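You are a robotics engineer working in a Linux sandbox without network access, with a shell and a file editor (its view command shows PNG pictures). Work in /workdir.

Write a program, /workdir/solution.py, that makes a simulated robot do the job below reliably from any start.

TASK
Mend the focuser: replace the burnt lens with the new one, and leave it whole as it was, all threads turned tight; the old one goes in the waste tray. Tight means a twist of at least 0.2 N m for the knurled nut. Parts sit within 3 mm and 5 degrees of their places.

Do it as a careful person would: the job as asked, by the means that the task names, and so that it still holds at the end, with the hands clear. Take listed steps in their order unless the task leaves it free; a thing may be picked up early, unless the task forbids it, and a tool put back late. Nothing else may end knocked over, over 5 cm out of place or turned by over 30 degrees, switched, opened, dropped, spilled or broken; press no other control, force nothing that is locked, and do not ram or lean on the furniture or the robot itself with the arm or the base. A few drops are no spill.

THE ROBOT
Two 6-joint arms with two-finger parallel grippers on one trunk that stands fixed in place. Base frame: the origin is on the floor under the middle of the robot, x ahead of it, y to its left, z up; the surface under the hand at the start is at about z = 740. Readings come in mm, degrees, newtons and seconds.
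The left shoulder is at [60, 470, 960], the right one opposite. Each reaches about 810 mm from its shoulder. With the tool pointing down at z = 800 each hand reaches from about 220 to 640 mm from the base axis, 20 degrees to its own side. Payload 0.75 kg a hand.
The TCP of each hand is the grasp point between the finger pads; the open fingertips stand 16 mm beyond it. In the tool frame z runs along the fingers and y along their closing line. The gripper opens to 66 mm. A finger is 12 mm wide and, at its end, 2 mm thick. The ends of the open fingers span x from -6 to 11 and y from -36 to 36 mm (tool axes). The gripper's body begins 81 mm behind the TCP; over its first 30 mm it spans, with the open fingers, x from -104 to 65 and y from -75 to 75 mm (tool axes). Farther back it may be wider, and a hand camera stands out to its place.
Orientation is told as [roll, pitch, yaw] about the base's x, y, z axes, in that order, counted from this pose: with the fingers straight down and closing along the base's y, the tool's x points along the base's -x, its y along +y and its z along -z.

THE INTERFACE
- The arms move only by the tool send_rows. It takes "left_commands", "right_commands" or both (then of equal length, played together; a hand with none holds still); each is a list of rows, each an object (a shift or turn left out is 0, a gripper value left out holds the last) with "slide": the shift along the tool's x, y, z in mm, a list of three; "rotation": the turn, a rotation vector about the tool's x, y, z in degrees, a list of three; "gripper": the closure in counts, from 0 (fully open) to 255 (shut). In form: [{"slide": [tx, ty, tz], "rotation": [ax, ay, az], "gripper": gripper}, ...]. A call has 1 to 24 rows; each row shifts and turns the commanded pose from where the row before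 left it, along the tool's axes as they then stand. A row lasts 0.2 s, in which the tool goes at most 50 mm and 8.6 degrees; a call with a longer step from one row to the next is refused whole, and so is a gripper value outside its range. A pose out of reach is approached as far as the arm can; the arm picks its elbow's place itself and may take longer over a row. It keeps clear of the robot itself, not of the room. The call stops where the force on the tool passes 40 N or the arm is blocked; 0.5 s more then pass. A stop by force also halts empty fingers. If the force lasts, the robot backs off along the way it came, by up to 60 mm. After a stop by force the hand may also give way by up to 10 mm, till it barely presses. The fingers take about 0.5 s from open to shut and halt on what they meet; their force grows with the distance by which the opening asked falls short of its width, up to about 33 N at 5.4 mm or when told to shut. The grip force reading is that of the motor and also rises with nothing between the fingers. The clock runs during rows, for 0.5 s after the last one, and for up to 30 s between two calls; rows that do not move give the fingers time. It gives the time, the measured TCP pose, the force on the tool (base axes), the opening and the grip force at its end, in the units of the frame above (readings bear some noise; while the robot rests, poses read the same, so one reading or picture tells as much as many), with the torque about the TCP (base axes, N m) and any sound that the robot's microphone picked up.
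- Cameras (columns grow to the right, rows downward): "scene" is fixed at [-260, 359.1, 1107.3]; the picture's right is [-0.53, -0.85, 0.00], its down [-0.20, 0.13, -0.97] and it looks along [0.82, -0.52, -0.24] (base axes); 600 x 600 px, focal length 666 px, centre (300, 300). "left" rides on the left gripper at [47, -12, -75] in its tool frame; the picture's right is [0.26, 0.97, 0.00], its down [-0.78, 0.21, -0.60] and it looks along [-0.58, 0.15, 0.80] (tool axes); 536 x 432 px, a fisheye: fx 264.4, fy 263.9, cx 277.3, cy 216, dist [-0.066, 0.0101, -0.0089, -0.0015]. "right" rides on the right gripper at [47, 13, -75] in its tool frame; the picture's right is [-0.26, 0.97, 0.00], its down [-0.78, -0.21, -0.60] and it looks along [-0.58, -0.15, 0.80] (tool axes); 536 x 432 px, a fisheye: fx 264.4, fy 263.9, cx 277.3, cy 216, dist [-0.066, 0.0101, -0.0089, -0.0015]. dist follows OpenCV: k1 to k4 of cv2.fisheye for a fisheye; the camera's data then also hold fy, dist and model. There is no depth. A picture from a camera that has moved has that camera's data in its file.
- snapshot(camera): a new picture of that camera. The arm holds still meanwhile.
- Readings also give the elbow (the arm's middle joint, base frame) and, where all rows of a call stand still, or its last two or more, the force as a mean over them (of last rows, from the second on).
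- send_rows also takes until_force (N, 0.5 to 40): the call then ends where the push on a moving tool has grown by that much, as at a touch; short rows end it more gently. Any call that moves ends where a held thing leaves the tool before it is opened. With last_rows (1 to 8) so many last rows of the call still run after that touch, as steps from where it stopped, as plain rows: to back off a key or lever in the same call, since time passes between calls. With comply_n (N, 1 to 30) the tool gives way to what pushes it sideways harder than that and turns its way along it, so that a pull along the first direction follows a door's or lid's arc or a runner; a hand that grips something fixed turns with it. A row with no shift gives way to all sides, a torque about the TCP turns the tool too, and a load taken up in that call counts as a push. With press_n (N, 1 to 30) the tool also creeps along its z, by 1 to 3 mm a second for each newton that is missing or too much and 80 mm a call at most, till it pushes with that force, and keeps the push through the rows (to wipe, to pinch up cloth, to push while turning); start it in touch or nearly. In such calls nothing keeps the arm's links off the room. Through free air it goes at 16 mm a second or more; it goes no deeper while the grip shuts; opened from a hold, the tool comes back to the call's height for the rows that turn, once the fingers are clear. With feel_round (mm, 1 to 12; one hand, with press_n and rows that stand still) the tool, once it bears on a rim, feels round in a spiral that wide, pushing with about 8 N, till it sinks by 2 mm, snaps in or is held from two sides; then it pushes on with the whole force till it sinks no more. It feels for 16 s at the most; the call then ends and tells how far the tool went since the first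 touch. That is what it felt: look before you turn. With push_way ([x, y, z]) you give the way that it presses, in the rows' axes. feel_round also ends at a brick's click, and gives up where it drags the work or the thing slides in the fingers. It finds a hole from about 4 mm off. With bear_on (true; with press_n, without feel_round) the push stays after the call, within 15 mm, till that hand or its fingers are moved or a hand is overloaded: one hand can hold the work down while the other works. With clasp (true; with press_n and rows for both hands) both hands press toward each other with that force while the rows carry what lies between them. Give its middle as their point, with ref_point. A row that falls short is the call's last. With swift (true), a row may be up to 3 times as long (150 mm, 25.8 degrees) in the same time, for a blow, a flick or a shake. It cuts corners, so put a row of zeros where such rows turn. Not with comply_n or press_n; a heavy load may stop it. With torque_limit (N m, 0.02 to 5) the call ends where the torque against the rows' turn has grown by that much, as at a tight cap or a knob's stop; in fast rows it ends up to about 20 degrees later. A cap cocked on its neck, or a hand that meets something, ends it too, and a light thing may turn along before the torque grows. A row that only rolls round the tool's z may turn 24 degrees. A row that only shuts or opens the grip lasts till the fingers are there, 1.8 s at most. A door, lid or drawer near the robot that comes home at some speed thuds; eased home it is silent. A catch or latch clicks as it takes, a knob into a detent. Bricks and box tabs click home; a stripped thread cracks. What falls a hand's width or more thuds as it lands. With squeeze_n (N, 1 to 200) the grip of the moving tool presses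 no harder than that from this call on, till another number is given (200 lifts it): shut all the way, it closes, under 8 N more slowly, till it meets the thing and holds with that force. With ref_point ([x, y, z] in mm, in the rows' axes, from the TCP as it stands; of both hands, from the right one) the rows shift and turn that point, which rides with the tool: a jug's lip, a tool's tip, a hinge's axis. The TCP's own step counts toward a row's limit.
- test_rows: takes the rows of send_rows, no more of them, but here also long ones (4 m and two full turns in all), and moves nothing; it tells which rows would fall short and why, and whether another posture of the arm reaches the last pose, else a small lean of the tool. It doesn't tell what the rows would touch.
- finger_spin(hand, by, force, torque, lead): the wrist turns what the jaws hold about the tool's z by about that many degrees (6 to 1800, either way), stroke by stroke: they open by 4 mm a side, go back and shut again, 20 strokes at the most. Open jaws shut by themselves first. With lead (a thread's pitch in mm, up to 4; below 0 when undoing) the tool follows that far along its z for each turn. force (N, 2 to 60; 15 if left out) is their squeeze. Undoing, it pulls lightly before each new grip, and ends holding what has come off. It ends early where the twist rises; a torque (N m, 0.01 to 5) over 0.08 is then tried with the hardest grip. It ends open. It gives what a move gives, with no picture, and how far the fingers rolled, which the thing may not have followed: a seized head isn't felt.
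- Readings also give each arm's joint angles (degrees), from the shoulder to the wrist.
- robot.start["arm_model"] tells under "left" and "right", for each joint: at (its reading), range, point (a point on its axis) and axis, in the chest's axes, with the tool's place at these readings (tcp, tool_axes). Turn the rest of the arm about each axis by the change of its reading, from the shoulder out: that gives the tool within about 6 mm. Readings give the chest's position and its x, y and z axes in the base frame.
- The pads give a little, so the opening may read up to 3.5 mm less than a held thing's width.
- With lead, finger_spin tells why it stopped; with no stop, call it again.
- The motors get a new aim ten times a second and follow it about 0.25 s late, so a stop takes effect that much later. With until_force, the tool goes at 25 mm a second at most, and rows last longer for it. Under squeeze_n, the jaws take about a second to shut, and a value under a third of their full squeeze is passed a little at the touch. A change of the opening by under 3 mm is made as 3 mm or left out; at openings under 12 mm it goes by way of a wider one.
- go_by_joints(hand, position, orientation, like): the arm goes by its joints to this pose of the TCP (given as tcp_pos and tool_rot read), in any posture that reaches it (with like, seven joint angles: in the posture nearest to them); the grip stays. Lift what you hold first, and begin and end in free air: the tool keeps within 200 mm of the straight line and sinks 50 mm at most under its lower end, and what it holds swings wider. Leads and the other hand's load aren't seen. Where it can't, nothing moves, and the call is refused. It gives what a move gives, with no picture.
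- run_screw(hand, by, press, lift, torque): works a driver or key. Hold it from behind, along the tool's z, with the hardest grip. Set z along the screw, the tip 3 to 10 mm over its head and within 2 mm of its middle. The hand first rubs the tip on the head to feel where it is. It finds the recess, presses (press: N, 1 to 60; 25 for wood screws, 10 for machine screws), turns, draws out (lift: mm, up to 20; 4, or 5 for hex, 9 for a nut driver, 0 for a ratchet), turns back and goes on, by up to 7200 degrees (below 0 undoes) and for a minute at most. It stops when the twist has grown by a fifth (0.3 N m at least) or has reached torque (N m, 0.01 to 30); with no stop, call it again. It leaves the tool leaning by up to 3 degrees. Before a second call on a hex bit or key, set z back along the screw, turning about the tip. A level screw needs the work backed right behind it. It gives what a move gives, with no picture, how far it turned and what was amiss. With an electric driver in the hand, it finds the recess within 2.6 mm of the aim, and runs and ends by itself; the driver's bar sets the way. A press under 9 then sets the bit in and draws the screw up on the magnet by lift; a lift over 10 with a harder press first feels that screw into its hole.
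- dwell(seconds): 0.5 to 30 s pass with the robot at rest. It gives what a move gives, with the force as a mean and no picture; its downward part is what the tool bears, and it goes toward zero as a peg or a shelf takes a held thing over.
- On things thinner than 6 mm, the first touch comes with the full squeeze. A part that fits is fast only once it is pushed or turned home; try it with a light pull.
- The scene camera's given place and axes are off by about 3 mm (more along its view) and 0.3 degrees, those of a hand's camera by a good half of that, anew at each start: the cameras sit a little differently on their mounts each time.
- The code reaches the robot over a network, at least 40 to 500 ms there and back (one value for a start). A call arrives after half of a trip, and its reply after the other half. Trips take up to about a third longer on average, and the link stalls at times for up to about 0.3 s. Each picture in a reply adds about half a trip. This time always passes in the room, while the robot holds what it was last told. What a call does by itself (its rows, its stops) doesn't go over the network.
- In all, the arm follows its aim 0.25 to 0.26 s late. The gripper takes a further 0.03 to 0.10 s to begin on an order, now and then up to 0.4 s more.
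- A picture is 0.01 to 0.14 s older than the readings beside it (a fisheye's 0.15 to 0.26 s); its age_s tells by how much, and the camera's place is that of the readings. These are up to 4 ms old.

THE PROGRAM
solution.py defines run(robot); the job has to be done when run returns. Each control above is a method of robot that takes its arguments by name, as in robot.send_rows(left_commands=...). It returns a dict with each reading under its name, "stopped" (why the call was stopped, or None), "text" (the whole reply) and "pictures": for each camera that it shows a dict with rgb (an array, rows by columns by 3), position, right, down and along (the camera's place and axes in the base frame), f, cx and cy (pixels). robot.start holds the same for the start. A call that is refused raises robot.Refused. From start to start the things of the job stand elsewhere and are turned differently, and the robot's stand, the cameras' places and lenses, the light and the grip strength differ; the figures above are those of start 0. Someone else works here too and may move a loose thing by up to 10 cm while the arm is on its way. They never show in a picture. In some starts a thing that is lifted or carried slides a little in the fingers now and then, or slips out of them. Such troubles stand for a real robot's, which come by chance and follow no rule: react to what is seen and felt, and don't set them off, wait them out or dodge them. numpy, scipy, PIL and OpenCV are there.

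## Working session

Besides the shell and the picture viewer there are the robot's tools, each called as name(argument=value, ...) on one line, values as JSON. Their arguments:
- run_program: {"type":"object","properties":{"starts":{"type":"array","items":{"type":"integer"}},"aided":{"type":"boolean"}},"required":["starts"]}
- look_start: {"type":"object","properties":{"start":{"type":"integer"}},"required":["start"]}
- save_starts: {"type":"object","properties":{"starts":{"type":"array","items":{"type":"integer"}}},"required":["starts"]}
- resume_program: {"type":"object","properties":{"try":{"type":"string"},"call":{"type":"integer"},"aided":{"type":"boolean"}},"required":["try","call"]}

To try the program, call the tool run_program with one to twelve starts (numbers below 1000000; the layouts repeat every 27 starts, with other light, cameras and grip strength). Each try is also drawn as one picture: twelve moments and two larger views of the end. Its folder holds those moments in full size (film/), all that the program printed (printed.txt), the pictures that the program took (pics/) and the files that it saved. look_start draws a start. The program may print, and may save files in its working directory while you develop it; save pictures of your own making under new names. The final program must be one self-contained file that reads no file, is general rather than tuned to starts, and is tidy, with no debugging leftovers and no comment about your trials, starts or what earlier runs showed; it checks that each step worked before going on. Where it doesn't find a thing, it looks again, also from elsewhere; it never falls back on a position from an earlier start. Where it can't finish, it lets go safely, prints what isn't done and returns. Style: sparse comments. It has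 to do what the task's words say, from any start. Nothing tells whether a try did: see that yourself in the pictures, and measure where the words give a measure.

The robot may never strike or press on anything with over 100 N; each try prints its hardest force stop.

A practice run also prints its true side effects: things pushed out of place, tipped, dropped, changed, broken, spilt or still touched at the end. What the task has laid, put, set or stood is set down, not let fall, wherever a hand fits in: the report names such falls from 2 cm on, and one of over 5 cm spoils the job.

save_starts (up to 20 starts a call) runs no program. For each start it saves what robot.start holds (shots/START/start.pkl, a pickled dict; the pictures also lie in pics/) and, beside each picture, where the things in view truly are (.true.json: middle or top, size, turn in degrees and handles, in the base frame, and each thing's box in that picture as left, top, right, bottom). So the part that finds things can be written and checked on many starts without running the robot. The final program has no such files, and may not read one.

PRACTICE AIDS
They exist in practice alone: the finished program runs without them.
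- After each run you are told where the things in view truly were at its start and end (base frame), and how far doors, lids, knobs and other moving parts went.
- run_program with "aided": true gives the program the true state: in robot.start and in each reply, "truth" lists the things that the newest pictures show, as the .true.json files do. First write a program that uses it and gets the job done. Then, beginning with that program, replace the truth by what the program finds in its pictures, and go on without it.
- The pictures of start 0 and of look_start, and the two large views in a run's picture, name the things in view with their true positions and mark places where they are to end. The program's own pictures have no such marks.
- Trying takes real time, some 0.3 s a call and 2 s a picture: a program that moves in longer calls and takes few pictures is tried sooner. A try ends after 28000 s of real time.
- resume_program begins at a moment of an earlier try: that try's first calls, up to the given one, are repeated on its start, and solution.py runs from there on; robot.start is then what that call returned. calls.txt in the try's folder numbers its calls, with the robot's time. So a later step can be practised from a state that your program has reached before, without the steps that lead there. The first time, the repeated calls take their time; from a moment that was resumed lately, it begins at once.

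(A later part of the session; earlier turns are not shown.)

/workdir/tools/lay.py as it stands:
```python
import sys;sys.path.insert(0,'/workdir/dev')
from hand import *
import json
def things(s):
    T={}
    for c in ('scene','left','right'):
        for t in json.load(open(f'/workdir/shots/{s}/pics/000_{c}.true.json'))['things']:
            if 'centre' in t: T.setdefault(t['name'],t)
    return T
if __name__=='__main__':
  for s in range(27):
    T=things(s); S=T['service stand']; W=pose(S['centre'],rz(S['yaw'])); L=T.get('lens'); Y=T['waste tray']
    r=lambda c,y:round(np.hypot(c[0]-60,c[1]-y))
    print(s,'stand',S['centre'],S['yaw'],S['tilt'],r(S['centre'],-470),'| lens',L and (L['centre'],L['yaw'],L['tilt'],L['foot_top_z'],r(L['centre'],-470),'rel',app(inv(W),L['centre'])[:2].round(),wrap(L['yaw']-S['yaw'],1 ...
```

```bash
cd /workdir; for s in 23 26 4 22; do echo "== $s"; cat runs/050_start$s/printed.txt; done; grep -nE "hunt|TROUBLE" runs/050_start23/notes.txt | grep -v "see hunt" | cut -c1-260 | tail -30; echo; grep -nE "hunt|TROUBLE" runs/050_start26/notes.txt | grep -v "see hunt" | cut -c1-260 | tail -30; cat tmp/t.py
```

```text
== 23
spill 70 fell 343,-220,748 y-76 t180 -> now 347,-281,748 y97 t0 thinks [ 347 -278  747] 0 98 s
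over 0,75 fell 396,-247,757 y106 t25 -> TROUBLE the new lens cannot be found; TROUBLE the new lens cannot be found; now 396,-247,757 y106 t25 thinks [ 391 -249  747] 0 134 s
lambda>
    plan[23]=lambda r:lens_drops(r,[(70,),(0,75,135),(70,),(0,0,135),(60,10,135,40),(0,45,135)])
                      ~~~~~~~~~~^^^^^^^^^^^^^^^^^^^^^^^^^^^^^^^^^^^^^^^^^^^^^^^^^^^^^^^^^^^^^^^^
  File "/workdir/tmp/exp.py", line 43, in lens_drops
    for c in cases: (spill if len(c)<3 else over)(j,'lens',*c)
                    ~~~~~~~~~~~~~~~~~~~~~~~~~~~~~^^^^^^^^^^^^^
  File "/workdir/tmp/exp.py", line 30, in spill
    if not j.pick(h,name,grasps): j.bring(name,lambda W:j.choose(h,W,grasps,(name,)) is not None); assert j.pick(h,name,grasps)
                                                                                                          ~~~~~~^^^^^^^^^^^^^^^
AssertionError

wall 23:31 396
== 26
let slip nut -1 at [-29 120  32] 230
Setback: the knurled nut slipped out of the fingers
  fell 299,-150,847 y-14 t0 343,-286,747 y-161 t0
Setback: the knurled nut cannot be found
  fell 299,-150,847 y-14 t0 343,-286,747 y-161 t0
Setback: the knurled nut cannot be found
  fell 299,-150,847 y-14 t0 343,-286,747 y-161 t0
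Setback: the knurled nut cannot be found
  fell 299,-150,847 y-14 t0 343,-286,747 y-161 t0
Setback: the knurled nut cannot be found
Not done: the burnt lens is not taken out; the burnt lens is not in the waste tray; the new lens is not on the posts; the nuts are not both tight; the stand is not back in its place
wall 23:31 595
== 4
let slip nut 1 at [  0 -72 172] 315
Setback: the knurled nut slipped out of the fingers
  fell 520,-170,760 y-165 t0 508,-302,747 y103 t0
Setback: the knurled nut could not be set down
  fell 275,-51,747 y-109 t0 508,-302,747 y103 t0
  reclaimed 397
The focuser is mended.
wall 23:31 1347
== 22
TROUBLE a place is out of reach
wall 23:31 307
318:103/27 hunted lens 0.97 [ 347.4  -278.32  747.05] 0 96 [([347.0, -281.0, 748.0], 97.0, 0)]
398:137/34 hunt lens 899 [ 218.14 -321.96  850.22] [(np.float64(0.17), array([ 206, -323,  869]), 141), (np.float64(0.16), array([ 206, -321,  870]), 140), (np.float64(0.16), array([ 203, -320,  868]), 136), (np.float64(0.15), array([ 214, -322,  861]), 40), (
469:137/34 hunt lens 740 [ 414.61 -246.91  778.81] [(np.float64(0.32), array([ 417, -238,  777]), 71), (np.float64(0.31), array([ 422, -235,  786]), 100), (np.float64(0.29), array([ 410, -234,  783]), 80), (np.float64(0.26), array([ 429, -234,  782]), 110), (n
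540:139/35 hunt lens 899 [ 218.14 -321.96  850.22] [(np.float64(0.17), array([ 206, -323,  869]), 141), (np.float64(0.16), array([ 206, -321,  870]), 140), (np.float64(0.16), array([ 203, -320,  868]), 136), (np.float64(0.15), array([ 214, -322,  861]), 40), (
611:139/35 hunt lens 636 [ 411.69 -250.69  778.75] [(np.float64(0.37), array([ 422, -233,  805]), 104), (np.float64(0.28), array([ 411, -235,  800]), 76), (np.float64(0.26), array([ 423, -267,  793]), 94), (np.float64(0.24), array([ 424, -261,  797]), 100), (n
672:141/36 hunted lens 0.32 [ 414.98 -234.1   797.49] 80 89 [([396.0, -247.0, 757.0], 106.0, 25)]
743:143/37 hunt lens 900 [ 218.13 -322.03  850.21] [(np.float64(0.17), array([ 210, -324,  861]), 114), (np.float64(0.16), array([ 208, -320,  872]), 140), (np.float64(0.15), array([ 215, -320,  863]), 40), (np.float64(0.1), array([ 222, -321,  857]), 5), (np.
814:143/37 hunt lens 625 [ 411.13 -250.32  779.16] [(np.float64(0.35), array([ 422, -232,  804]), 104), (np.float64(0.35), array([ 419, -226,  807]), 104), (np.float64(0.31), array([ 422, -233,  803]), 104), (np.float64(0.3), array([ 421, -229,  801]), 104), (
875:145/38 hunted lens 0.42 [ 416.79 -230.45  793.42] 106 84 [([396.0, -247.0, 757.0], 106.0, 25)]
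946:147/39 hunt lens 899 [ 218.14 -321.96  850.22] [(np.float64(0.01), array([ 222, -323,  852]), 4), (np.float64(0.01), array([ 221, -323,  864]), 176), (np.float64(0.0), array([ 224, -324,  852]), 5), (np.float64(0.0), array([ 217, -323,  862]), 138), (np.fl
1017:147/39 hunt lens 522 [ 507.8  -233.36  779.26] [(np.float64(0.38), array([ 505, -211,  776]), 64), (np.float64(0.32), array([ 505, -210,  774]), 64), (np.float64(0.28), array([ 509, -221,  771]), 63), (np.float64(0.27), array([ 514, -208,  782]), 115), (n
1078:149/40 hunted lens 0.36 [ 505.54 -217.28  800.1 ] 65 105 [([396.0, -247.0, 757.0], 106.0, 25)]
1149:151/41 hunt lens 465 [ 217.32 -347.83  854.28] [(np.float64(0.04), array([ 207, -340,  844]), 104), (np.float64(0.03), array([ 216, -338,  844]), 81), (np.float64(0.03), array([ 207, -339,  850]), 155), (np.float64(0.03), array([ 212, -339,  839]), 25), (
1220:151/41 hunt lens 522 [ 507.8  -233.36  779.26] [(np.float64(0.38), array([ 505, -211,  776]), 64), (np.float64(0.32), array([ 505, -210,  774]), 64), (np.float64(0.28), array([ 509, -221,  771]), 63), (np.float64(0.27), array([ 514, -208,  782]), 115), (n
1281:153/42 hunted lens 0.35 [ 506.07 -218.2   797.35] 66 107 [([396.0, -247.0, 757.0], 106.0, 25)]
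1352:155/43 hunt lens 465 [ 217.32 -347.83  854.28] [(np.float64(0.04), array([ 207, -340,  844]), 104), (np.float64(0.03), array([ 216, -338,  844]), 81), (np.float64(0.03), array([ 207, -339,  850]), 155), (np.float64(0.03), array([ 212, -339,  839]), 25), (
1423:155/43 hunt lens 457 [ 407.61 -244.92  774.28] [(np.float64(0.3), array([ 415, -243,  777]), 77), (np.float64(0.3), array([ 427, -238,  781]), 103), (np.float64(0.29), array([ 415, -238,  777]), 78), (np.float64(0.26), array([ 412, -225,  777]), 61), (np.
1494:164/46 hunt lens 880 [ 217.98 -322.35  850.53] [(np.float64(0.13), array([ 210, -321,  852]), 42), (np.float64(0.13), array([ 200, -325,  859]), 140), (np.float64(0.12), array([ 209, -327,  858]), 116), (np.float64(0.12), array([ 219, -325,  852]), 63), (
1565:164/46 hunt lens 740 [ 414.54 -247.65  778.93] [(np.float64(0.36), array([ 409, -243,  786]), 78), (np.float64(0.35), array([ 423, -238,  791]), 102), (np.float64(0.33), array([ 421, -235,  786]), 100), (np.float64(0.31), array([ 410, -234,  783]), 79), (
1626:166/47 hunted lens 0.3 [ 411.77 -239.19  784.89] 102 78 [([396.0, -247.0, 757.0], 106.0, 25)]
1697:168/48 hunt lens 880 [ 217.98 -322.35  850.53] [(np.float64(0.13), array([ 210, -321,  852]), 42), (np.float64(0.13), array([ 200, -325,  859]), 140), (np.float64(0.12), array([ 209, -327,  858]), 116), (np.float64(0.12), array([ 219, -325,  852]), 63), (
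1768:168/48 hunt lens 647 [ 411.65 -251.02  778.81] [(np.float64(0.33), array([ 421, -239,  802]), 100), (np.float64(0.31), array([ 410, -247,  793]), 73), (np.float64(0.3), array([ 428, -244,  800]), 107), (np.float64(0.28), array([ 429, -245,  796]), 108), (
1839:170/49 hunt lens 880 [ 217.98 -322.35  850.53] [(np.float64(0.13), array([ 210, -321,  852]), 42), (np.float64(0.13), array([ 200, -325,  859]), 140), (np.float64(0.12), array([ 209, -327,  858]), 116), (np.float64(0.12), array([ 219, -325,  852]), 63), (
1910:170/49 hunt lens 637 [ 411.15 -250.71  779.19] [(np.float64(0.33), array([ 409, -249,  792]), 74), (np.float64(0.32), array([ 414, -249,  793]), 66), (np.float64(0.31), array([ 415, -251,  791]), 66), (np.float64(0.3), array([ 427, -243,  801]), 107), (np
1981:172/50 hunt lens 881 [ 217.97 -322.42  850.52] [(np.float64(0.04), array([ 215, -324,  854]), 100), (np.float64(0.03), array([ 227, -322,  852]), 80), (np.float64(0.01), array([ 217, -323,  861]), 170), (np.float64(0.01), array([ 219, -323,  849]), 10), (
2052:172/50 hunt lens 527 [ 508.26 -234.4   779.13] [(np.float64(0.33), array([ 491, -230,  789]), 93), (np.float64(0.31), array([ 492, -231,  785]), 92), (np.float64(0.29), array([ 501, -229,  790]), 85), (np.float64(0.29), array([ 493, -232,  786]), 89), (np
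2123:174/51 hunt lens 527 [ 508.26 -234.4   779.13] [(np.float64(0.33), array([ 491, -230,  789]), 93), (np.float64(0.31), array([ 492, -231,  785]), 92), (np.float64(0.29), array([ 501, -229,  790]), 85), (np.float64(0.29), array([ 493, -232,  786]), 89), (np
2194:174/51 hunt lens 464 [ 217.23 -348.11  854.38] [(np.float64(0.04), array([ 205, -343,  846]), 108), (np.float64(0.04), array([ 216, -340,  842]), 72), (np.float64(0.04), array([ 218, -337,  849]), 83), (np.float64(0.03), array([ 207, -338,  851]), 97), (n
2265:176/52 hunt lens 464 [ 217.23 -348.11  854.38] [(np.float64(0.04), array([ 205, -343,  846]), 108), (np.float64(0.04), array([ 216, -340,  842]), 72), (np.float64(0.04), array([ 218, -337,  849]), 83), (np.float64(0.03), array([ 207, -338,  851]), 97), (n
2336:176/52 hunt lens 459 [ 407.57 -244.3   773.98] [(np.float64(0.33), array([ 419, -269,  765]), 69), (np.float64(0.32), array([ 431, -268,  766]), 105), (np.float64(0.31), array([ 419, -269,  766]), 75), (np.float64(0.31), array([ 409, -252,  766]), 150), (

2323:198/48 hunt nut -1 143 [ 365.17 -538.74  831.55] [(np.float64(0.17), array([ 365, -530,  822]), 86), (np.float64(0.14), array([ 366, -515,  821]), 94), (np.float64(0.13), array([ 370, -523,  821]), 50), (np.float64(0.13), array([ 364, -524,  822]), 36), (
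2324:198/48 TROUBLE the knurled nut cannot be found
2415:209/52 hunt nut -1 152 [ 405.   -538.52  825.  ] [(np.float64(0.04), array([ 405, -547,  825]), 90), (np.float64(0.04), array([ 399, -544,  825]), 90), (np.float64(0.03), array([ 399, -539,  819]), 45), (np.float64(0.03), array([ 401, -535,  819]), 45), (
2506:209/52 hunt nut -1 153 [ 475. -530.  837.] [(np.float64(0.02), array([ 475, -524,  831]), 45), (np.float64(0.02), array([ 475, -538,  837]), 90), (np.float64(0.02), array([ 481, -530,  831]), 45), (np.float64(0.02), array([ 475, -536,  831]), 45), (np.flo
2597:211/53 hunt nut -1 153 [ 405. -525.  825.] [(np.float64(0.0), array([ 413, -525,  825]), 90), (np.float64(0.0), array([ 397, -525,  825]), 90), (np.float64(0.0), array([ 405, -525,  817]), 0), (np.float64(0.0), array([ 405, -525,  833]), 180), (np.float64
2688:211/53 hunt nut -1 154 [ 465.   -500.94  831.62] [(np.float64(0.02), array([ 471, -501,  826]), 45), (np.float64(0.01), array([ 465, -501,  824]), 0), (np.float64(0.01), array([ 465, -501,  840]), 180), (np.float64(0.0), array([ 473, -501,  832]), 90), (n
2779:213/54 hunt nut -1 158 [ 470.   -512.59  844.59] [(np.float64(0.31), array([ 470, -495,  844]), 62), (np.float64(0.2), array([ 471, -501,  834]), 59), (np.float64(0.2), array([ 459, -509,  843]), 93), (np.float64(0.16), array([ 473, -510,  843]), 87), (np
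2870:213/54 hunt nut -1 146 [ 400.   -539.21  825.  ] [(np.float64(0.35), array([ 400, -523,  809]), 58), (np.float64(0.16), array([ 399, -531,  815]), 84), (np.float64(0.14), array([ 387, -526,  818]), 49), (np.float64(0.13), array([ 397, -515,  815]), 94), (
2961:215/55 hunt nut -1 146 [ 430.  -539.9  831. ] [(np.float64(0.13), array([ 431, -523,  821]), 33), (np.float64(0.13), array([ 430, -542,  828]), 96), (np.float64(0.1), array([ 425, -523,  822]), 94), (np.float64(0.09), array([ 433, -538,  827]), 46), (np.f
3052:215/55 hunt nut -1 151 [ 359.04 -530.56  837.68] [(np.float64(0.18), array([ 357, -526,  829]), 84), (np.float64(0.17), array([ 360, -509,  829]), 91), (np.float64(0.12), array([ 361, -512,  829]), 95), (np.float64(0.12), array([ 353, -523,  827]), 49), (
3143:217/56 hunt nut -1 146 [ 425.   -539.21  831.  ] [(np.float64(0.12), array([ 427, -523,  821]), 35), (np.float64(0.1), array([ 428, -541,  828]), 96), (np.float64(0.09), array([ 429, -521,  818]), 49), (np.float64(0.09), array([ 432, -523,  822]), 95), (n
3234:217/56 hunt nut -1 154 [ 474.81 -516.79  837.94] [(np.float64(0.45), array([ 476, -514,  838]), 118), (np.float64(0.3), array([ 474, -504,  828]), 58), (np.float64(0.22), array([ 459, -513,  836]), 92), (np.float64(0.17), array([ 489, -513,  832]), 91), (
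3295:219/57 hunted nut -1 0.1 [ 476.35 -507.96  835.13] 118 -91 [([299.0, -150.0, 847.0], -14.0, 0), ([343.0, -286.0, 747.0], -161.0, 0)]
3386:221/58 hunt nut -1 152 [ 425.   -538.52  831.  ] [(np.float64(0.13), array([ 426, -523,  821]), 35), (np.float64(0.1), array([ 428, -541,  828]), 96), (np.float64(0.09), array([ 423, -526,  819]), 53), (np.float64(0.09), array([ 418, -522,  822]), 93), (n
3477:221/58 hunt nut -1 153 [ 455.72 -529.9   831.  ] [(np.float64(0.2), array([ 457, -520,  825]), 96), (np.float64(0.16), array([ 472, -520,  825]), 88), (np.float64(0.12), array([ 468, -520,  821]), 46), (np.float64(0.12), array([ 456, -511,  824]), 92), (n
3478:221/58 TROUBLE the knurled nut cannot be found
3569:232/62 hunt nut -1 153 [ 485. -520.  831.] [(np.float64(0.0), array([ 479, -514,  831]), 90), (np.float64(0.0), array([ 485, -520,  823]), 0), (np.float64(0.0), array([ 485, -520,  839]), 180), (np.float64(0.0), array([ 479, -520,  825]), 45), (np.float64
3660:232/62 hunt nut -1 153 [ 370.62 -494.61  860.53] [(np.float64(0.0), array([ 379, -495,  861]), 90), (np.float64(0.0), array([ 376, -489,  861]), 90), (np.float64(0.0), array([ 363, -495,  861]), 90), (np.float64(0.0), array([ 367, -499,  855]), 45), (np.f
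3751:234/63 hunt nut -1 153 [ 370. -495.  849.] [(np.float64(0.01), array([ 370, -495,  841]), 0), (np.float64(0.01), array([ 376, -489,  849]), 90), (np.float64(0.01), array([ 374, -491,  843]), 45), (np.float64(0.01), array([ 364, -501,  849]), 90), (np.floa
3842:234/63 hunt nut -1 154 [ 405.   -515.94  813.62] [(np.float64(0.04), array([ 401, -512,  808]), 45), (np.float64(0.03), array([ 409, -512,  808]), 45), (np.float64(0.03), array([ 405, -516,  822]), 180), (np.float64(0.02), array([ 399, -522,  814]), 90), 
3933:236/64 hunt nut -1 155 [ 445.1  -520.74  831.39] [(np.float64(0.17), array([ 458, -518,  830]), 96), (np.float64(0.13), array([ 472, -518,  828]), 89), (np.float64(0.12), array([ 448, -524,  828]), 90), (np.float64(0.12), array([ 448, -507,  828]), 89), (
4024:236/64 hunt nut -1 155 [ 410.   -521.55  825.89] [(np.float64(0.12), array([ 407, -526,  825]), 84), (np.float64(0.12), array([ 406, -509,  824]), 90), (np.float64(0.1), array([ 413, -513,  822]), 90), (np.float64(0.1), array([ 413, -517,  819]), 47), (np
4115:238/65 hunt nut -1 146 [ 435.  -539.9  837. ] [(np.float64(0.14), array([ 442, -555,  844]), 76), (np.float64(0.12), array([ 434, -546,  842]), 49), (np.float64(0.07), array([ 434, -535,  842]), 180), (np.float64(0.07), array([ 437, -538,  833]), 48), (np
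4206:238/65 hunt nut -1 153 [ 465. -520.  837.] [(np.float64(0.18), array([ 459, -515,  834]), 94), (np.float64(0.16), array([ 473, -515,  834]), 88), (np.float64(0.16), array([ 470, -510,  828]), 54), (np.float64(0.14), array([ 464, -521,  834]), 91), (np.flo
4297:240/66 hunt nut -1 149 [ 440.   -512.99  841.23] [(np.float64(0.13), array([ 441, -501,  839]), 87), (np.float64(0.13), array([ 437, -518,  840]), 87), (np.float64(0.09), array([ 449, -511,  840]), 91), (np.float64(0.08), array([ 454, -506,  833]), 40), (
4388:240/66 hunt nut -1 155 [ 470.   -525.61  825.23] [(np.float64(0.35), array([ 475, -506,  824]), 64), (np.float64(0.19), array([ 471, -516,  816]), 55), (np.float64(0.18), array([ 458, -521,  823]), 93), (np.float64(0.18), array([ 470, -513,  814]), 55), (
4449:243/67 hunted nut -1 0.07 [ 474.57 -512.23  827.58] 64 -90 [([299.0, -150.0, 847.0], -14.0, 0), ([343.0, -286.0, 747.0], -161.0, 0)]
4540:246/68 hunt nut -1 153 [ 440. -535.  837.] [(np.float64(0.15), array([ 444, -552,  848]), 75), (np.float64(0.09), array([ 440, -519,  827]), 36), (np.float64(0.08), array([ 434, -517,  826]), 50), (np.float64(0.08), array([ 433, -519,  829]), 94), (np.flo
4631:246/68 hunt nut -1 139 [ 338.38 -519.35  833.59] [(np.float64(0.16), array([ 344, -508,  832]), 86), (np.float64(0.15), array([ 341, -525,  833]), 86), (np.float64(0.12), array([ 342, -522,  834]), 90), (np.float64(0.12), array([ 346, -523,  832]), 94), (
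4632:246/68 TROUBLE the knurled nut cannot be found
import sys,time;sys.path[:0]=['/workdir/dev']
from job import *
import seek,job
seek.note=lambda *a,**k:0
class R: start=pickle.load(open('/workdir/shots/0/start.pkl','rb'))
def views(r):
    L=pickle.load(open('/workdir/runs/%s/log.pkl'%r,'rb')); out={}
    for l in L:
        if l[0]=='look':
            v=View(l[3]); m=l[4]; v.T=pose(m['raw'][:3,3]+m['dp'],m['dR']@m['raw'][:3,:3])@m['mount']; v.blind=[(fingers(m['width']),inv(m['mount']))]; v.n=m['n']; out[v.n]=v
    return out
def test(j,name,vs):
    t=time.time()
    for cloud in j.strays(name,vs):
        t1=time.time(); found=sorted((j.rate(name,W,vs) for W in postures(name,cloud)),key=lambda f:-f[0])[:6]
        print(name,len(cloud),cloud.mean(0),np.ptp(cloud,axis=0),round(t1-t,1),round(time.time()-t1,1)); print('   ',' | '.join('%.2f %d,%d,%d t%d y%d'%(f,*middle(W),tilt(W),yaw_of(W)) for f,W in found))
j=Job(R()); j.free[(CELLS[...,0]>240)&(CELLS[...,0]<660)]=True
V=views('033_start107'); j.stand=pose([346,-163,740],rz(162)); j.tray=pose([497,175,740],rz(39)); j.loose['burnt']=pose([404,84,740])
test(j,'burnt',[V[103],V[106],V[107]]); test(j,'burnt',[V[104],V[106],V[107]])
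V=views('049_start1'); L=pickle.load(open('/workdir/runs/049_start1/log.pkl','rb'))
j.stand=[l[3] for l in L if l[0]=='fit' and l[2]=='stand' and l[1]<79][-1]; j.tray=pose([410,-64,740],rz(2)); j.stack=['blue','green','lens','red','white']; j.nuts={}; j.loose={'nut -1':pose([490,-200,740]),'nut 1':pose([555,-255,740])}
test(j,'nut -1',[V[74],V[78],V[79]]); test(j,'nut -1',[V[78],V[79],V[80]])

j.stack=['blue','green']; j.loose={'white':pose([315,-196,740],rz(40)),'red':pose([587,-406,740])}
import itertools
def seeing(p,lo,hi):
    return [v for n,v in V.items() if lo<=n<=hi and Sight(v).at(np.array([[p]],float))[0,0,3]>.9 and np.linalg.norm(v.T[:3,3]-p)<380]
for name,p,lo,hi in (('white',[315,-196,750],50,73),('red',[587,-406,750],53,66)):
    vs=seeing(p,lo,hi); print(name,[v.n for v in vs]); test(j,name,[vs[0],vs[len(vs)//2],vs[-1]])
```

```bash
cd /workdir; python3 tools/lay.py; cat tools/fits.py; cat tmp/common.py
```

```text
0 stand [530.0, -252.0, 805.0] -89.0 5 518 | lens ([492.0, -330.0, 752.0], -43.0, 10, [740.0, 764.0], 454, 'rel', array([ 77., -39.]), 46.0) | tray [397.0, 6.0] 107.0 583 573
1 stand [525.0, -254.0, 807.0] -55.0 8 513 | lens ([585.0, -302.0, 748.0], -68.0, 0, [740.0, 756.0], 551, 'rel', array([74., 22.]), -13.0) | tray [410.0, -64.0] -178.0 536 638
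2 stand [457.0, -66.0, 797.0] -54.0 0 566 | lens ([644.0, -437.0, 748.0], -85.0, 0, [740.0, 756.0], 585, 'rel', array([410., -67.]), -31.0) | tray [560.0, 180.0] -90.0 820 578
3 stand [493.0, -136.0, 804.0] -16.0 8 547 | lens ([515.0, -236.0, 748.0], -59.0, 0, [740.0, 756.0], 512, 'rel', array([ 49., -90.]), -43.0) | tray [572.0, 118.0] -39.0 780 621
4 stand [468.0, -157.0, 797.0] -120.0 0 514 | lens ([438.0, -326.0, 748.0], -88.0, 0, [740.0, 756.0], 404, 'rel', array([161.,  59.]), 32.0) | tray [510.0, 180.0] -90.0 791 535
5 stand [545.0, -122.0, 801.0] -77.0 3 597 | lens ([519.0, -185.0, 756.0], -114.0, 8, [739.0, 772.0], 540, 'rel', array([ 56., -40.]), -37.0) | tray [560.0, 330.0] -90.0 943 519
6 stand [529.0, -147.0, 797.0] -133.0 0 569 | lens ([514.0, -348.0, 748.0], -88.0, 0, [740.0, 756.0], 470, 'rel', array([157., 126.]), 45.0) | tray [510.0, 180.0] -90.0 791 535
7 stand [484.0, -212.0, 797.0] -39.0 0 496 | lens ([623.0, -283.0, 748.0], -72.0, 0, [740.0, 756.0], 593, 'rel', array([153.,  32.]), -33.0) | tray [510.0, 180.0] -90.0 791 535
8 stand [465.0, 53.0, 797.0] -66.0 0 661 | lens ([649.0, -141.0, 748.0], -68.0, 0, [740.0, 756.0], 675, 'rel', array([252.,  89.]), -2.0) | tray [510.0, 280.0] -90.0 875 488
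9 stand [465.0, -44.0, 797.0] -138.0 0 588 | lens ([383.0, -102.0, 751.0], -96.0, 5, [739.0, 763.0], 490, 'rel', array([100., -12.]), 42.0) | tray [501.0, 202.0] -20.0 804 516
10 stand [486.0, -269.0, 797.0] -153.0 0 471 | lens ([376.0, -443.0, 748.0], 44.0, 0, [740.0, 756.0], 317, 'rel', array([177., 105.]), 17.0) | tray [510.0, 130.0] -90.0 750 564
11 stand [496.0, -114.0, 797.0] -27.0 0 563 | lens ([686.0, -358.0, 748.0], -69.0, 0, [740.0, 756.0], 636, 'rel', array([ 280., -131.]), -42.0) | tray [560.0, 180.0] -90.0 820 578
12 stand [377.0, -162.0, 797.0] -27.0 0 442 | lens ([597.0, -252.0, 748.0], -70.0, 0, [740.0, 756.0], 580, 'rel', array([237.,  20.]), -43.0) | tray [564.0, 84.0] 154.0 749 635
13 stand [505.0, -114.0, 797.0] -111.0 0 570 | lens ([391.0, -155.0, 748.0], -79.0, 0, [740.0, 756.0], 457, 'rel', array([ 79., -92.]), 32.0) | tray [455.0, 162.0] -80.0 745 501
14 stand [490.0, -66.0, 797.0] -96.0 0 590 | lens ([536.0, -308.0, 748.0], -106.0, 0, [740.0, 756.0], 503, 'rel', array([236.,  71.]), -10.0) | tray [610.0, 230.0] -90.0 890 600
15 stand [496.0, -287.0, 797.0] -86.0 0 473 | lens ([566.0, -350.0, 751.0], -75.0, 6, [739.0, 764.0], 520, 'rel', array([68., 65.]), 11.0) | tray [569.0, 13.0] -95.0 702 684
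16 stand [427.0, -105.0, 797.0] -12.0 0 518 | lens ([522.0, -95.0, 749.0], -58.0, 3, [739.0, 759.0], 595, 'rel', array([91., 30.]), -46.0) | tray [521.0, 115.0] 125.0 745 582
17 stand [517.0, -183.0, 797.0] -23.0 0 540 | lens ([607.0, -190.0, 750.0], -68.0, 5, [739.0, 761.0], 614, 'rel', array([86., 29.]), -45.0) | tray [510.0, 180.0] -90.0 791 535
18 stand [413.0, 18.0, 797.0] -45.0 0 602 | lens ([606.0, -375.0, 748.0], -87.0, 0, [740.0, 756.0], 554, 'rel', array([ 414., -141.]), -42.0) | tray [510.0, 280.0] -90.0 875 488
19 stand [461.0, -69.0, 797.0] -69.0 0 567 | lens ([673.0, -340.0, 748.0], -69.0, 0, [740.0, 756.0], 627, 'rel', array([329., 101.]), 0.0) | tray [510.0, 180.0] -90.0 791 535
20 stand [403.0, -197.0, 797.0] -30.0 0 438 | lens ([606.0, -332.0, 748.0], -74.0, 0, [740.0, 756.0], 563, 'rel', array([243., -15.]), -44.0) | tray [510.0, 180.0] -90.0 791 535
21 stand [535.0, -231.0, 800.0] -74.0 3 532 | lens ([495.0, -298.0, 754.0], -104.0, 6, [740.0, 769.0], 468, 'rel', array([ 53., -57.]), -30.0) | tray [505.0, -17.0] 167.0 635 660
22 stand [450.0, -100.0, 797.0] -90.0 0 538 | lens ([512.0, -298.0, 748.0], -62.0, 0, [740.0, 756.0], 484, 'rel', array([198.,  62.]), 28.0) | tray [510.0, 280.0] -90.0 875 488
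23 stand [463.0, -232.0, 797.0] -74.0 0 468 | lens ([584.0, -411.0, 748.0], -86.0, 0, [740.0, 756.0], 527, 'rel', array([205.,  67.]), -12.0) | tray [510.0, 180.0] -90.0 791 535
24 stand [350.0, 11.0, 797.0] -41.0 0 562 | lens ([624.0, -334.0, 748.0], -70.0, 0, [740.0, 756.0], 580, 'rel', array([433., -81.]), -29.0) | tray [510.0, 230.0] -90.0 832 510
25 stand [408.0, -119.0, 799.0] -63.0 3 494 | lens ([470.0, -163.0, 753.0], -74.0, 6, [739.0, 767.0], 512, 'rel', array([67., 35.]), -11.0) | tray [458.0, 160.0] -59.0 745 504
26 stand [373.0, -84.0, 797.0] -15.0 0 497 | lens ([499.0, -144.0, 748.0], -56.0, 0, [740.0, 756.0], 547, 'rel', array([137., -25.]), -41.0) | tray [492.0, 181.0] 40.0 781 520
import sys;sys.path.insert(0,'/workdir/dev')
from hand import *
# usage: fits.py run cols scale n n n...   (a-b ranges allowed)
L=pickle.load(open('runs/%s/log.pkl'%sys.argv[1],'rb')); cols=int(sys.argv[2]); sc=float(sys.argv[3])
ns=[]; crop=None; raw=False
for a in sys.argv[4:]:
    if a=='raw': raw=True
    elif ',' in a: crop=[int(x) for x in a.split(',')]
    else: ns+=list(range(int(a.split('-')[0]),int(a.split('-')[-1])+1))
looks={l[4]['n']:l for l in L if l[0]=='look'}; ims=[]
for n in ns:
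    if n not in looks: continue
    fs=[l for l in L if l[0]=='fit' and l[1]==n]
    im=draw(View(looks[n][3]),[] if raw else [f[5] for f in fs],sc,crop).copy()
    cv2.putText(im,'%d %s '%(n,looks[n][2])+' '.join('%s %.2f'%(f[2],f[4]) for f in fs[:4]),(4,14),0,.5,(0,0,255),1); ims.append(im)
while len(ims)%cols: ims.append(ims[0]*0)
cv2.imwrite('tmp/a.png',np.vstack([np.hstack(ims[i:i+cols]) for i in range(0,len(ims),cols)]))
from job import *
def tr(name): return [t for t in LAST['d']['truth'] if t['name']==name and 'centre' in t]
def rel():
    S,L=tr('service stand'),tr('lens')
    if not S or not L: return 'S %s L %s'%(S and S[0]['centre'],L and L[0]['centre'])
    S,L=S[0],L[0]; W=pose(S['centre'],rz(S['yaw']))
    return 'S %d,%d y%d z%d t%d L %s y%d top%d t%d'%(*S['centre'][:2],S['yaw'],S['centre'][2]-797,S['tilt'],app(inv(W),L['centre'])[:2].round().astype(int),wrap(L['yaw']-S['yaw'],180),L['foot_top_z'][1]-740,L['tilt'])
def I(v): return np.round(v).astype(int)
def begin(robot):
    j=Job(robot); h=j.right
    T={t['name']:t for t in robot.start['truth'] if 'centre' in t}
    P=lambda n:pose(T[n]['centre'][:2]+[740],rz(T[n]['yaw']))
    j.stand=P('service stand'); j.tray=P('waste tray'); c=np.array(T['service stand']['centre'])
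    j.park(j.left); j.calibrate()
    j.off=(app(j.stand,[0,0,57])-c)*[1,1,0]
    print('begin',rel())
    return j,h
def lens_truth(j):
    L=tr('lens')[0]; c=np.array(tr('service stand')[0]['centre']); u=rz(L['yaw'])[:,0]; u=u*np.sign(u@(np.array(L['centre'])-c))
    return pose(np.array(L['centre'])+j.off-[0,0,8],expm(np.cross([0,0,1],unit((c-L['centre'])*[1,1,0]))*np.radians(L['tilt']))@rz(heading(u)))
ARM=np.array([(x,y,z) for x in (-35,35) for y in (-35,35) for z in (-110,-150,-190)],float)
def apart(a,A,wa,b,B,wb):
    P,Q=app(A,np.vstack([hull_points(a.side,wa),ARM])),app(B,np.vstack([hull_points(b.side,wb),ARM]))
    return np.linalg.norm(P[:,None]-Q,axis=2).min()
def left_grip(j,W):
    h=j.left; opts=[]
    for lean,tip,c in product(range(-50,51,10),range(-20,21,10),(1,-1)):
        g=pinch([4*np.sign(lean)*c,0,SEAT['white']+3+abs(lean)/20],90-90*c,lean,tip); G=W@g
        q=h.posture(G)
        if q is None or h.posture(raised(G,45)) is None: continue
        opts.append((abs(lean)+abs(tip)*2.5+abs(q[5])*.1,(lean,tip,c),g))
    return min(opts,key=lambda o:o[0]) if opts else None
def left_hold(j):
    _,o,g=left_grip(j,j.stand); j.hold_stand(j.left,g); print('left',o,j.left.width,rel())
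def shift(j,goal):
    h=j.right; j.hold_stand(h,j.holds_for(h,goal)[1]); held=inv(h.pose)@j.stand
    ok=h.haul(goal@inv(on_table(j.stand))@h.pose); h.relax(); h.relax(); j.stand=h.pose@held; h.grip(66); h.move(raised(h.pose,50),step=10,still=2)
    j.see_stand(h.look(),20,(10,10,2,.02,.02,.1)); print('haul',ok,rel())
GOALS={0:(310,-210,-70),21:(385,-185,-70),5:(470,-70,-65),17:(420,-130,-45),15:(330,-210,-75),1:(310,-215,-60),3:(440,-100,-25)}
START={(530,-252):0,(525,-254):1,(493,-136):3,(545,-122):5,(465,-44):9,(496,-287):15,(427,-105):16,(517,-183):17,(535,-231):21,(408,-119):25}
def layout(robot):
    c=[t for t in robot.start['truth'] if t['name']=='service stand'][0]['centre']
    return START[min(START,key=lambda k:np.hypot(k[0]-c[0],k[1]-c[1]))]
def see_lens(j,h,W,sig=8):
    hid=[([prism(box(87,62),0,18,DARK,DARK)],j.stand)]
    return locate(h.look(),plate_model('lens'),W,[sig,sig,3,.1,.1,.1],sig*2,name='lens',hidden=hid)[0]
def go(j,h,T,high=TOP+170):
    here=h.pose
    if here[2,3]<high-5: h.move(j.within(h,raised(here,high-here[2,3])),still=0)
    h.move(j.within(h,raised(T,max(0,high-T[2,3]))),step=40,still=0); h.move(T,still=2)
def tab_grip(j,h,W,x=38):
    def grasp(W,c,lean,tip):
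        p=app(W,[x,0,2]); p[2]=max(p[2]-2,TOP+1.5)
        return pinch(p,yaw_of(W)+90-90*c,lean*c,tip)
    def cost(o):
        G=grasp(W,*o); room=clearance(app(G,hull_points('right',48)),stack_blocks(j.stand)); q=h.posture(G,3)
        if q is None or h.posture(raised(G,45)) is None: return 1e3,0,0
        far=apart(h,G,48,j.left,j.left.pose,48)
        return abs(o[1])*.3+abs(o[2])+max(0,30-room)*2+max(0,70-far)*2+abs(q[5])*.05,room,far
    o=min(product((1,-1),range(-40,41,10),(0,-8,8)),key=cost); print('grasp',o,I(cost(o)))
    h.grip(48); go(j,h,raised(grasp(W,*o),45)); W=see_lens(j,h,W)
    h.move(raised(grasp(W,*o),20),step=8,still=2); W=see_lens(j,h,W,4)
    G=grasp(W,*o); h.settle(raised(G,18),1,4,1); m=h.lower(G); print('met',m,h.error(G)[0],'grip',h.grip(0),rel())
    return W
def setup(robot):
    j,h=begin(robot); n=layout(robot)
    if n in GOALS: shift(j,pose([*GOALS[n][:2],TOP],rz(GOALS[n][2])))
    left_hold(j)
    return j,h,j.left
def stand_truth():
    S=tr('service stand')[0]; c=np.array(S['centre']); pts=[(57,c)]
    for name,z in (('collimator',26),('spacer block',45),('burnt lens',64),('cover glass',80),('nozzle plate',103.5)):
        pts+=[(z,np.array(t['centre'])) for t in tr(name)]
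    N=[np.array(t['centre']) for t in tr('knurled nut')]
    if len(N)==2: pts+=[(107,(N[0]+N[1])/2)]*2
    A=np.array([[1,z] for z,_ in pts]); o,zax=np.linalg.lstsq(A,np.array([p for _,p in pts]),rcond=None)[0]
    zax[2]=np.sqrt(1-zax[0]**2-zax[1]**2); o[2]=c[2]-57*zax[2]
    return pose(o,expm(np.cross([0,0,1],zax))@rz(S['yaw']))
def rel():
    if not tr('service stand') or not tr('lens'): return '?'
    S=stand_truth(); L=tr('lens')[0]; p=app(inv(S),L['centre'])-[0,0,8]; t=-np.degrees(S[2,:2])
    return 'S%d,%d y%d z%d t%s L%s y%d top%d t%d'%(*S[:2,3].round(),yaw_of(S),round(S[2,3]-740),str(I(-t)).replace('  ',' '),str(I(p)).replace('  ',' '),wrap(L['yaw']-yaw_of(S),180),L['foot_top_z'][1]-740,L['tilt'])
def poke(j,h,p,way=None,width=0,room=10):
    best=None
    for yaw,lean,tip in product(range(0,360,15) if way is None else (way,way+180),(0,-10,10,-20,20,-30,30),(0,-10,10,-20,20)):
        G=pinch(p,yaw,lean,tip); cost=abs(lean)+abs(tip)*1.2
        if best and cost>=best[0]: continue
        if clearance(app(G,hull_points(h.side,width)),stack_blocks(j.stand))<room or apart(h,G,width,j.left,j.left.pose,48)<60: continue
        q=h.posture(G,3)
        if q is None or h.posture(raised(G,40)) is None: continue
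        cost+=abs(q[5])*.05
        if not best or cost<best[0]: best=cost,G,(yaw,lean,tip)
    return best
def push(h,F,gain=.35,most=4,**kw):
    """One step toward pushing on the world with F."""
    e=np.array(F,float)+h.force; e=np.where(np.isnan(e),0,e)*gain; e*=min(1,most/max(np.linalg.norm(e),1e-6))
    q=h.ik(pose(e)@h.command,h.q)
    return h.play([q],**kw)
def peak(d): 
    import re
    return 'STOP'+''.join(re.findall(r'limit at (\d+)',d['stopped'])) if d['stopped'] else ''
def boss_grip(j,h,W):
    def grasp(W,t,a,b):
        return pose(app(W,[46,0,12]),rz(yaw_of(W)+90+t)@DOWN@expm(np.radians([a,0,0]))@expm(np.radians([0,b,0])))@pose([-3,0,-TIP])
    def cost(o):
        G=grasp(W,*o); room=clearance(app(G,hull_points('right',32)),stack_blocks(j.stand))
        out=G[:3,1]*np.sign(G[:3,1]@W[:3,0])
        c=abs(wrap(o[0],180))*.6+abs(o[1])*.8+abs(o[2])*.5+max(0,12-room)*3+(50 if out[2]>-.1 else 0)+max(0,60-apart(h,G,32,j.left,j.left.pose,48))
        if c>80: return 1e3,room
        q=h.posture(G,2); ok=q is not None and h.posture(raised(G,45)) is not None
        return c+(abs(q[5])*.02 if ok else 1e3),room
    o=min(product([a+b for a in (0,180) for b in (-40,-20,0,20,40)],(-16,-8,8,16),(-30,-20,-10,0,10,20,30)),key=cost); print('grasp',o,I(cost(o)))
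    G=grasp(W,*o); h.grip(32); go(j,h,raised(G,45)); W=see_lens(j,h,W)
    h.move(raised(grasp(W,*o),14),step=8,still=2); W=see_lens(j,h,W,4)
    G=grasp(W,*o); h.settle(raised(G,10),side=1,up=4,turn=1)
    m=h.lower(raised(G,-14),2,2.5); print('met',m,h.error(G)[0],'grip',h.grip(0),rel())
    return W
def dwell(j,t):
    d=j.robot.dwell(seconds=t); LAST['d']=d; j.right.read(d); j.left.read(d)
def nut_hold(j,h,x):
    N=j.nut_pose(x,0); opts=[]
    for lean,turn in product((0,10,20,30,40),range(-90,91,15)):
        G=pinch(app(N,[0,0,6.5]),j.ahead(h,N)+turn,lean,pad=0)
        if h.posture(G,3) is not None and h.posture(raised(G,50),1) is not None: opts.append((lean+abs(turn)*.1+.2*abs(wrap(tool_yaw(G)-yaw_of(j.stand),180)),lean,turn,G))
    _,lean,turn,G=min(opts,key=lambda o:o[0]); g=inv(j.stand)@G
    h.grip(40); j.visit_stand(h,pose([0,0,40])@g); h.move(raised(j.stand@g,10),step=12,still=2); j.see_stand(h.look())
    h.move(j.stand@g,step=6); h.settle(j.stand@g,.8,1.5,.8); print('nut',lean,turn,h.grip(0),rel())
def hoist(h,dz,most=31,step=3):
    z0=h.pose[2,3]
    for i in range(40):
        if (h.pose[2,3]-z0-dz)*np.sign(dz)>0 or -h.force[2]*np.sign(dz)>most: break
        d=h.play([h.ik(raised(h.command,step*np.sign(dz)),h.q)])
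        if d['stopped']: print(peak(d)); break
    print('hoist',round(h.pose[2,3]-z0,1),I(h.force),h.width,rel())
def lens_side(j):
    return np.sign(app(inv(j.stand),tr('lens')[0]['centre'])[0])
def shove(j,h,x,y,way,F=24,n=36,z=4,far=30):
    """Shut fingers beside the lens at (x,y) of its frame push along `way` (stand frame)."""
    W=lens_truth(j); S=stand_truth(); d=rz(way+yaw_of(S))[:,0]; p=app(W,[x,y,0]); p[2]=TOP+z
    b=poke(j,h,p-d*9,room=8)
    if b is None: print('no pose'); return
    G=b[1]; h.grip(0); go(j,h,raised(G,35)); W2=see_lens(j,h,W); p=app(W2,[x,y,0]); p[2]=TOP+z
    G=pose(p-d*9-app(G,[3,0,TIP]))@G; h.settle(raised(G,22),1,3,1); met=h.lower(G); print('shove',x,y,way,b[2],'met',met,I(h.error(G)[0]),rel())
    stops=''; side=np.cross([0,0,1],d)
    for i in range(n):
        f=-h.force@d; e=h.error(G)[0]
        step=d*np.clip((F-f)*.35,-4,4)+side*np.clip(.5*(e@side),-2,2)+[0,0,np.clip(.5*e[2],-1.5,1.5)*(h.force[2]<12 or e[2]>0)]
        r=h.play([h.ik(pose(step)@h.command,h.q)]); stops+=peak(r)
        if i%9==8 or -e@d>far+9: print(' ',round(-e@d),round(f),I(h.force),I(j.left.read(LAST['d']) and j.left.force),stops,rel()); stops=''
        if -e@d>far+9: break
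    h.relax(); h.move(pose(-d*4+[0,0,45])@h.pose,step=8,free=False); print('after',rel())
def tap(j,h,x=46,y=0,F=8):
    W=lens_truth(j); p=app(W,[x,y,16]); b=poke(j,h,p,room=8)
    if b is None: print('no pose'); return
    G=b[1]; h.grip(0); go(j,h,raised(G,35)); W2=see_lens(j,h,W); p=app(W2,[x,y,16])
    G=pose(p-app(G,[3,0,TIP]))@G; h.settle(raised(G,10),1,3,1); met=h.lower(raised(G,-12),2,2.5); print('tap',b[2],met,I(h.error(G)[0]),I(h.force),peak(LAST['d']),rel())
    h.move(raised(h.pose,45),step=12,free=False); print('after',rel())
def wait(j,h,n,t=30):
    for i in range(n):
        dwell(j,t); print(' ',i,I(h.force),rel())
        L=app(inv(stand_truth()),tr('lens')[0]['centre'])
        if L[2]>13 or L[2]<-1: break
def bear(j,h,x=46,y=0,F=10,n=50,every=7,z=16):
    W=lens_truth(j); j.stand=stand_truth(); p=app(W,[x,y,z]); b=poke(j,h,p,room=10)
    if b is None: print('no pose'); return
    G=b[1]; h.grip(0); go(j,h,raised(G,35)); W2=see_lens(j,h,W); p=app(W2,[x,y,z])
    G=pose(p-app(G,[3,0,TIP]))@G; h.settle(raised(G,10),1,3,1); met=h.lower(raised(G,-12),2,2.5); print('bear',b[2],met,I(h.error(G)[0]),peak(LAST['d']),rel())
    stops=[]; t0=LAST['d']['clock']; free=False
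    for i in range(n):
        e=h.error(G)[0]
        r=h.play([h.ik(pose(np.r_[np.clip(.4*e[:2],-1.5,1.5),np.clip((h.force[2]-F)*.3,-2.5,2.5)])@h.command,h.q)],still=8)
        if r['stopped']: stops.append(peak(r)[4:])
        L=app(inv(stand_truth()),tr('lens')[0]['centre']); free=L[2]>14 or L[2]<-3
        if i%every==every-1 or free or e[2]>12: print(' ',round(r['clock']-t0),I(e),I(h.force),len(stops),max(stops,default=''),rel()); stops=[]
        if free or e[2]>12: break
    h.relax(); h.move(raised(h.pose,45),step=12,free=False); print('after',rel()); return free
def load(h,F):
    """Presses down with F (lifts if negative)."""
    for i in range(10):
        e=F-h.force[2]
        if abs(e)<2.5: break
        r=h.play([h.ik(raised(h.command,-np.clip(e*.3,-3,3)),h.q)],still=2)
        if r['stopped']: print(peak(r))
def short():
    S=stand_truth(); L=tr('lens')[0]; p=app(inv(S),L['centre'])-[0,0,8]
    return '%d,%d,%d y%d'%(*p.round(),wrap(L['yaw']-yaw_of(S),180)),p[2]>6 or p[2]<-9
def draw_away(j,h,far=55,lift=9):
    S=stand_truth(); d=unit((S[:3,3]-tr('lens')[0]['centre'])*[1,1,0]); L0=np.array(tr('lens')[0]['centre'])
    for k in range(2):
        ok=h.haul(pose(d*far/2)@h.pose,lift=lift); print('draw',ok,I(h.force),h.width,'lens moved',I(tr('lens')[0]['centre']-L0),rel())
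    h.relax(); h.relax(); h.grip(66); h.move(raised(h.pose,45),step=10,still=2); print('end',rel())
def hold(j,h):
    j.stand=stand_truth(); j.hold_stand(h,j.holds_for(h,j.stand)[1]); h.relax()
```

```bash
cd /workdir; for s in 25 21 5 15 42 0 27 16; do echo "== $s"; cat runs/050_start$s/printed.txt | cut -c1-170; done
```

```text
== 25
survey [S 410,-117 y-63 t3 L 67,33 z5 y-11 t6]
8 [-77 -40] 0.9 [S 386,-132 y-61 t2 L 75,38 z5 y-5 t6] 124.9
7 [-92 -41] 1.0 [S 401,-116 y-58 t2 L 91,39 z5 y-7 t6] 322.4
6 [-97 -41] 0.8 [S 398,-137 y-57 t2 L 96,40 z5 y-8 t6] 398.1
5 [-110  -58] 1.4 [S 412,-127 y-58 t0 L 109,59 z6 y-90 t16] 599.2
4 [-143  -87] 2.2 [S 387,-137 y-58 t0 L 143,87 z0 y-77 t0] 640.3
3 [-146  -62] 2.0 [S 408,-123 y-58 t0 L 144,62 z0 y-77 t0] 996.6
2 [-144  -68] 2.1 [S 404,-128 y-58 t0 L 142,68 z0 y-77 t0] 1026.7
1 [-142  -74] 2.2 [S 400,-132 y-58 t0 L 140,74 z0 y-77 t0] 1058.0
0 [-137  -79] 3.5 [S 396,-137 y-58 t0 L 138,80 z0 y-77 t0] 1088.8
TROUBLE the new lens is wedged in the base of the stand and does not come free
wall 23:31 5041
== 21
survey [S 531,-232 y-74 t3 L 53,-53 z6 y-30 t6]
8 [-64  54] 3.1 [S 471,-252 y-74 t3 L 59,-55 z6 y-28 t6] 126.2
7 [-73  64] 2.3 [S 446,-262 y-74 t2 L 72,-64 z6 y-36 t6] 333.3
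6 [-75  65] 2.0 [S 472,-246 y-75 t2 L 74,-67 z6 y-37 t6] 401.2
5 [-87  66] 1.9 [S 450,-259 y-77 t2 L 86,-66 z6 y-34 t6] 602.4
4 [-95  62] 1.3 [S 484,-246 y-75 t2 L 94,-64 z6 y-29 t7] 670.7
CAP
wall 23:31 5829
== 5
survey [S 542,-124 y-77 t3 L 54,-37 z8 y-37 t8]
8 [-68  22] 3.2 [S 433,-164 y-76 t3 L 56,-37 z8 y-35 t8] 165.7
7 [-76  24] 2.1 [S 414,-176 y-77 t2 L 66,-36 z7 y-27 t7] 386.9
6 [-80  26] 2.0 [S 442,-178 y-77 t2 L 72,-36 z7 y-26 t7] 473.7
5 [-83  36] 1.7 [S 428,-176 y-79 t2 L 82,-37 z7 y-21 t7] 692.1
CAP
wall 23:31 4256
== 15
survey [S 496,-287 y-86 t0 L 68,65 z3 y11 t6]
8 [-75 -65] 1.7 [S 480,-290 y-85 t2 L 73,66 z5 y-9 t6] 106.1
7 [-75 -65] 1.8 [S 502,-292 y-84 t2 L 73,65 z5 y-9 t6] 303.1
6 [-74 -65] 1.7 [S 491,-291 y-84 t2 L 74,64 z6 y-9 t6] 369.1
5 [-75 -64] 4.3 [S 526,-295 y-83 t5 L 74,65 z0 y-10 t0] 561.8
4 [-75 -64] 4.2 [S 480,-301 y-82 t5 L 75,64 z0 y-10 t0] 617.5
CAP
wall 23:31 3951
== 42
survey [S 496,-287 y-86 t0 L 68,65 z3 y11 t6]
5 [-75 -65] 1.7 [S 477,-292 y-85 t2 L 74,63 z6 y-9 t6] 112.3
4 [-75 -65] 1.7 [S 493,-289 y-85 t2 L 74,63 z6 y-9 t6] 310.3
3 [-75 -64] 4.3 [S 478,-286 y-85 t5 L 74,63 z5 y-9 t7] 414.9
2 [-75 -64] 3.9 [S 431,-291 y-84 t4 L 75,63 z0 y-10 t0] 496.6
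1 [-75 -64] 4.4 [S 386,-298 y-83 t4 L 75,62 z0 y-10 t0] 558.5
0 [-76 -66] 1.1 [S 340,-306 y-82 t4 L 73,65 z0 y-11 t0] 603.5
TROUBLE the new lens is wedged in the base of the stand and does not come free
wall 23:31 2106
== 0
survey [S 527,-256 y-89 t5 L 72,-37 z4 y46 t10]
8 [-74  38] 5.6 [S 634,-264 y-93 t5 L 73,-37 z4 y47 t10] 142.5
7 [-76  32] 5.2 [S 600,-252 y-93 t5 L 73,-36 z4 y46 t10] 355.7
6 [-80  38] 3.3 [S 649,-195 y-94 t5 L 72,-37 z4 y46 t10] 418.1
TROUBLE the stand is lost from sight
wall 23:31 1847
== 27
survey [S 527,-256 y-89 t5 L 72,-37 z4 y46 t10]
5 [-76  34] 5.4 [S 620,-253 y-92 t5 L 72,-37 z4 y47 t10] 102.1
4 [-76  34] 2.3 [S 630,-185 y-96 t5 L 72,-38 z4 y46 t10] 307.0
TROUBLE the stand is lost from sight
wall 23:31 1503
== 16
survey [S 427,-105 y-12 t0 L 91,30 z1 y-46 t3]
8 [91 30] 0.3 [S 397,-147 y-12 t0 L 91,30 z1 y-49 t3] 125.9
7 [92 30] 0.4 [S 404,-122 y-12 t0 L 90,33 z3 y-49 t5] 323.5
6 [91 30] 0.4 [S 380,-139 y-12 t0 L 91,30 z1 y-49 t3] 397.5
5 [92 30] 0.5 [S 387,-124 y-11 t0 L 91,31 z1 y-49 t3] 601.7
4 [92 30] 0.3 [S 391,-140 y-12 t0 L 92,31 z1 y-49 t3] 680.6
CAP
wall 23:31 4442
```

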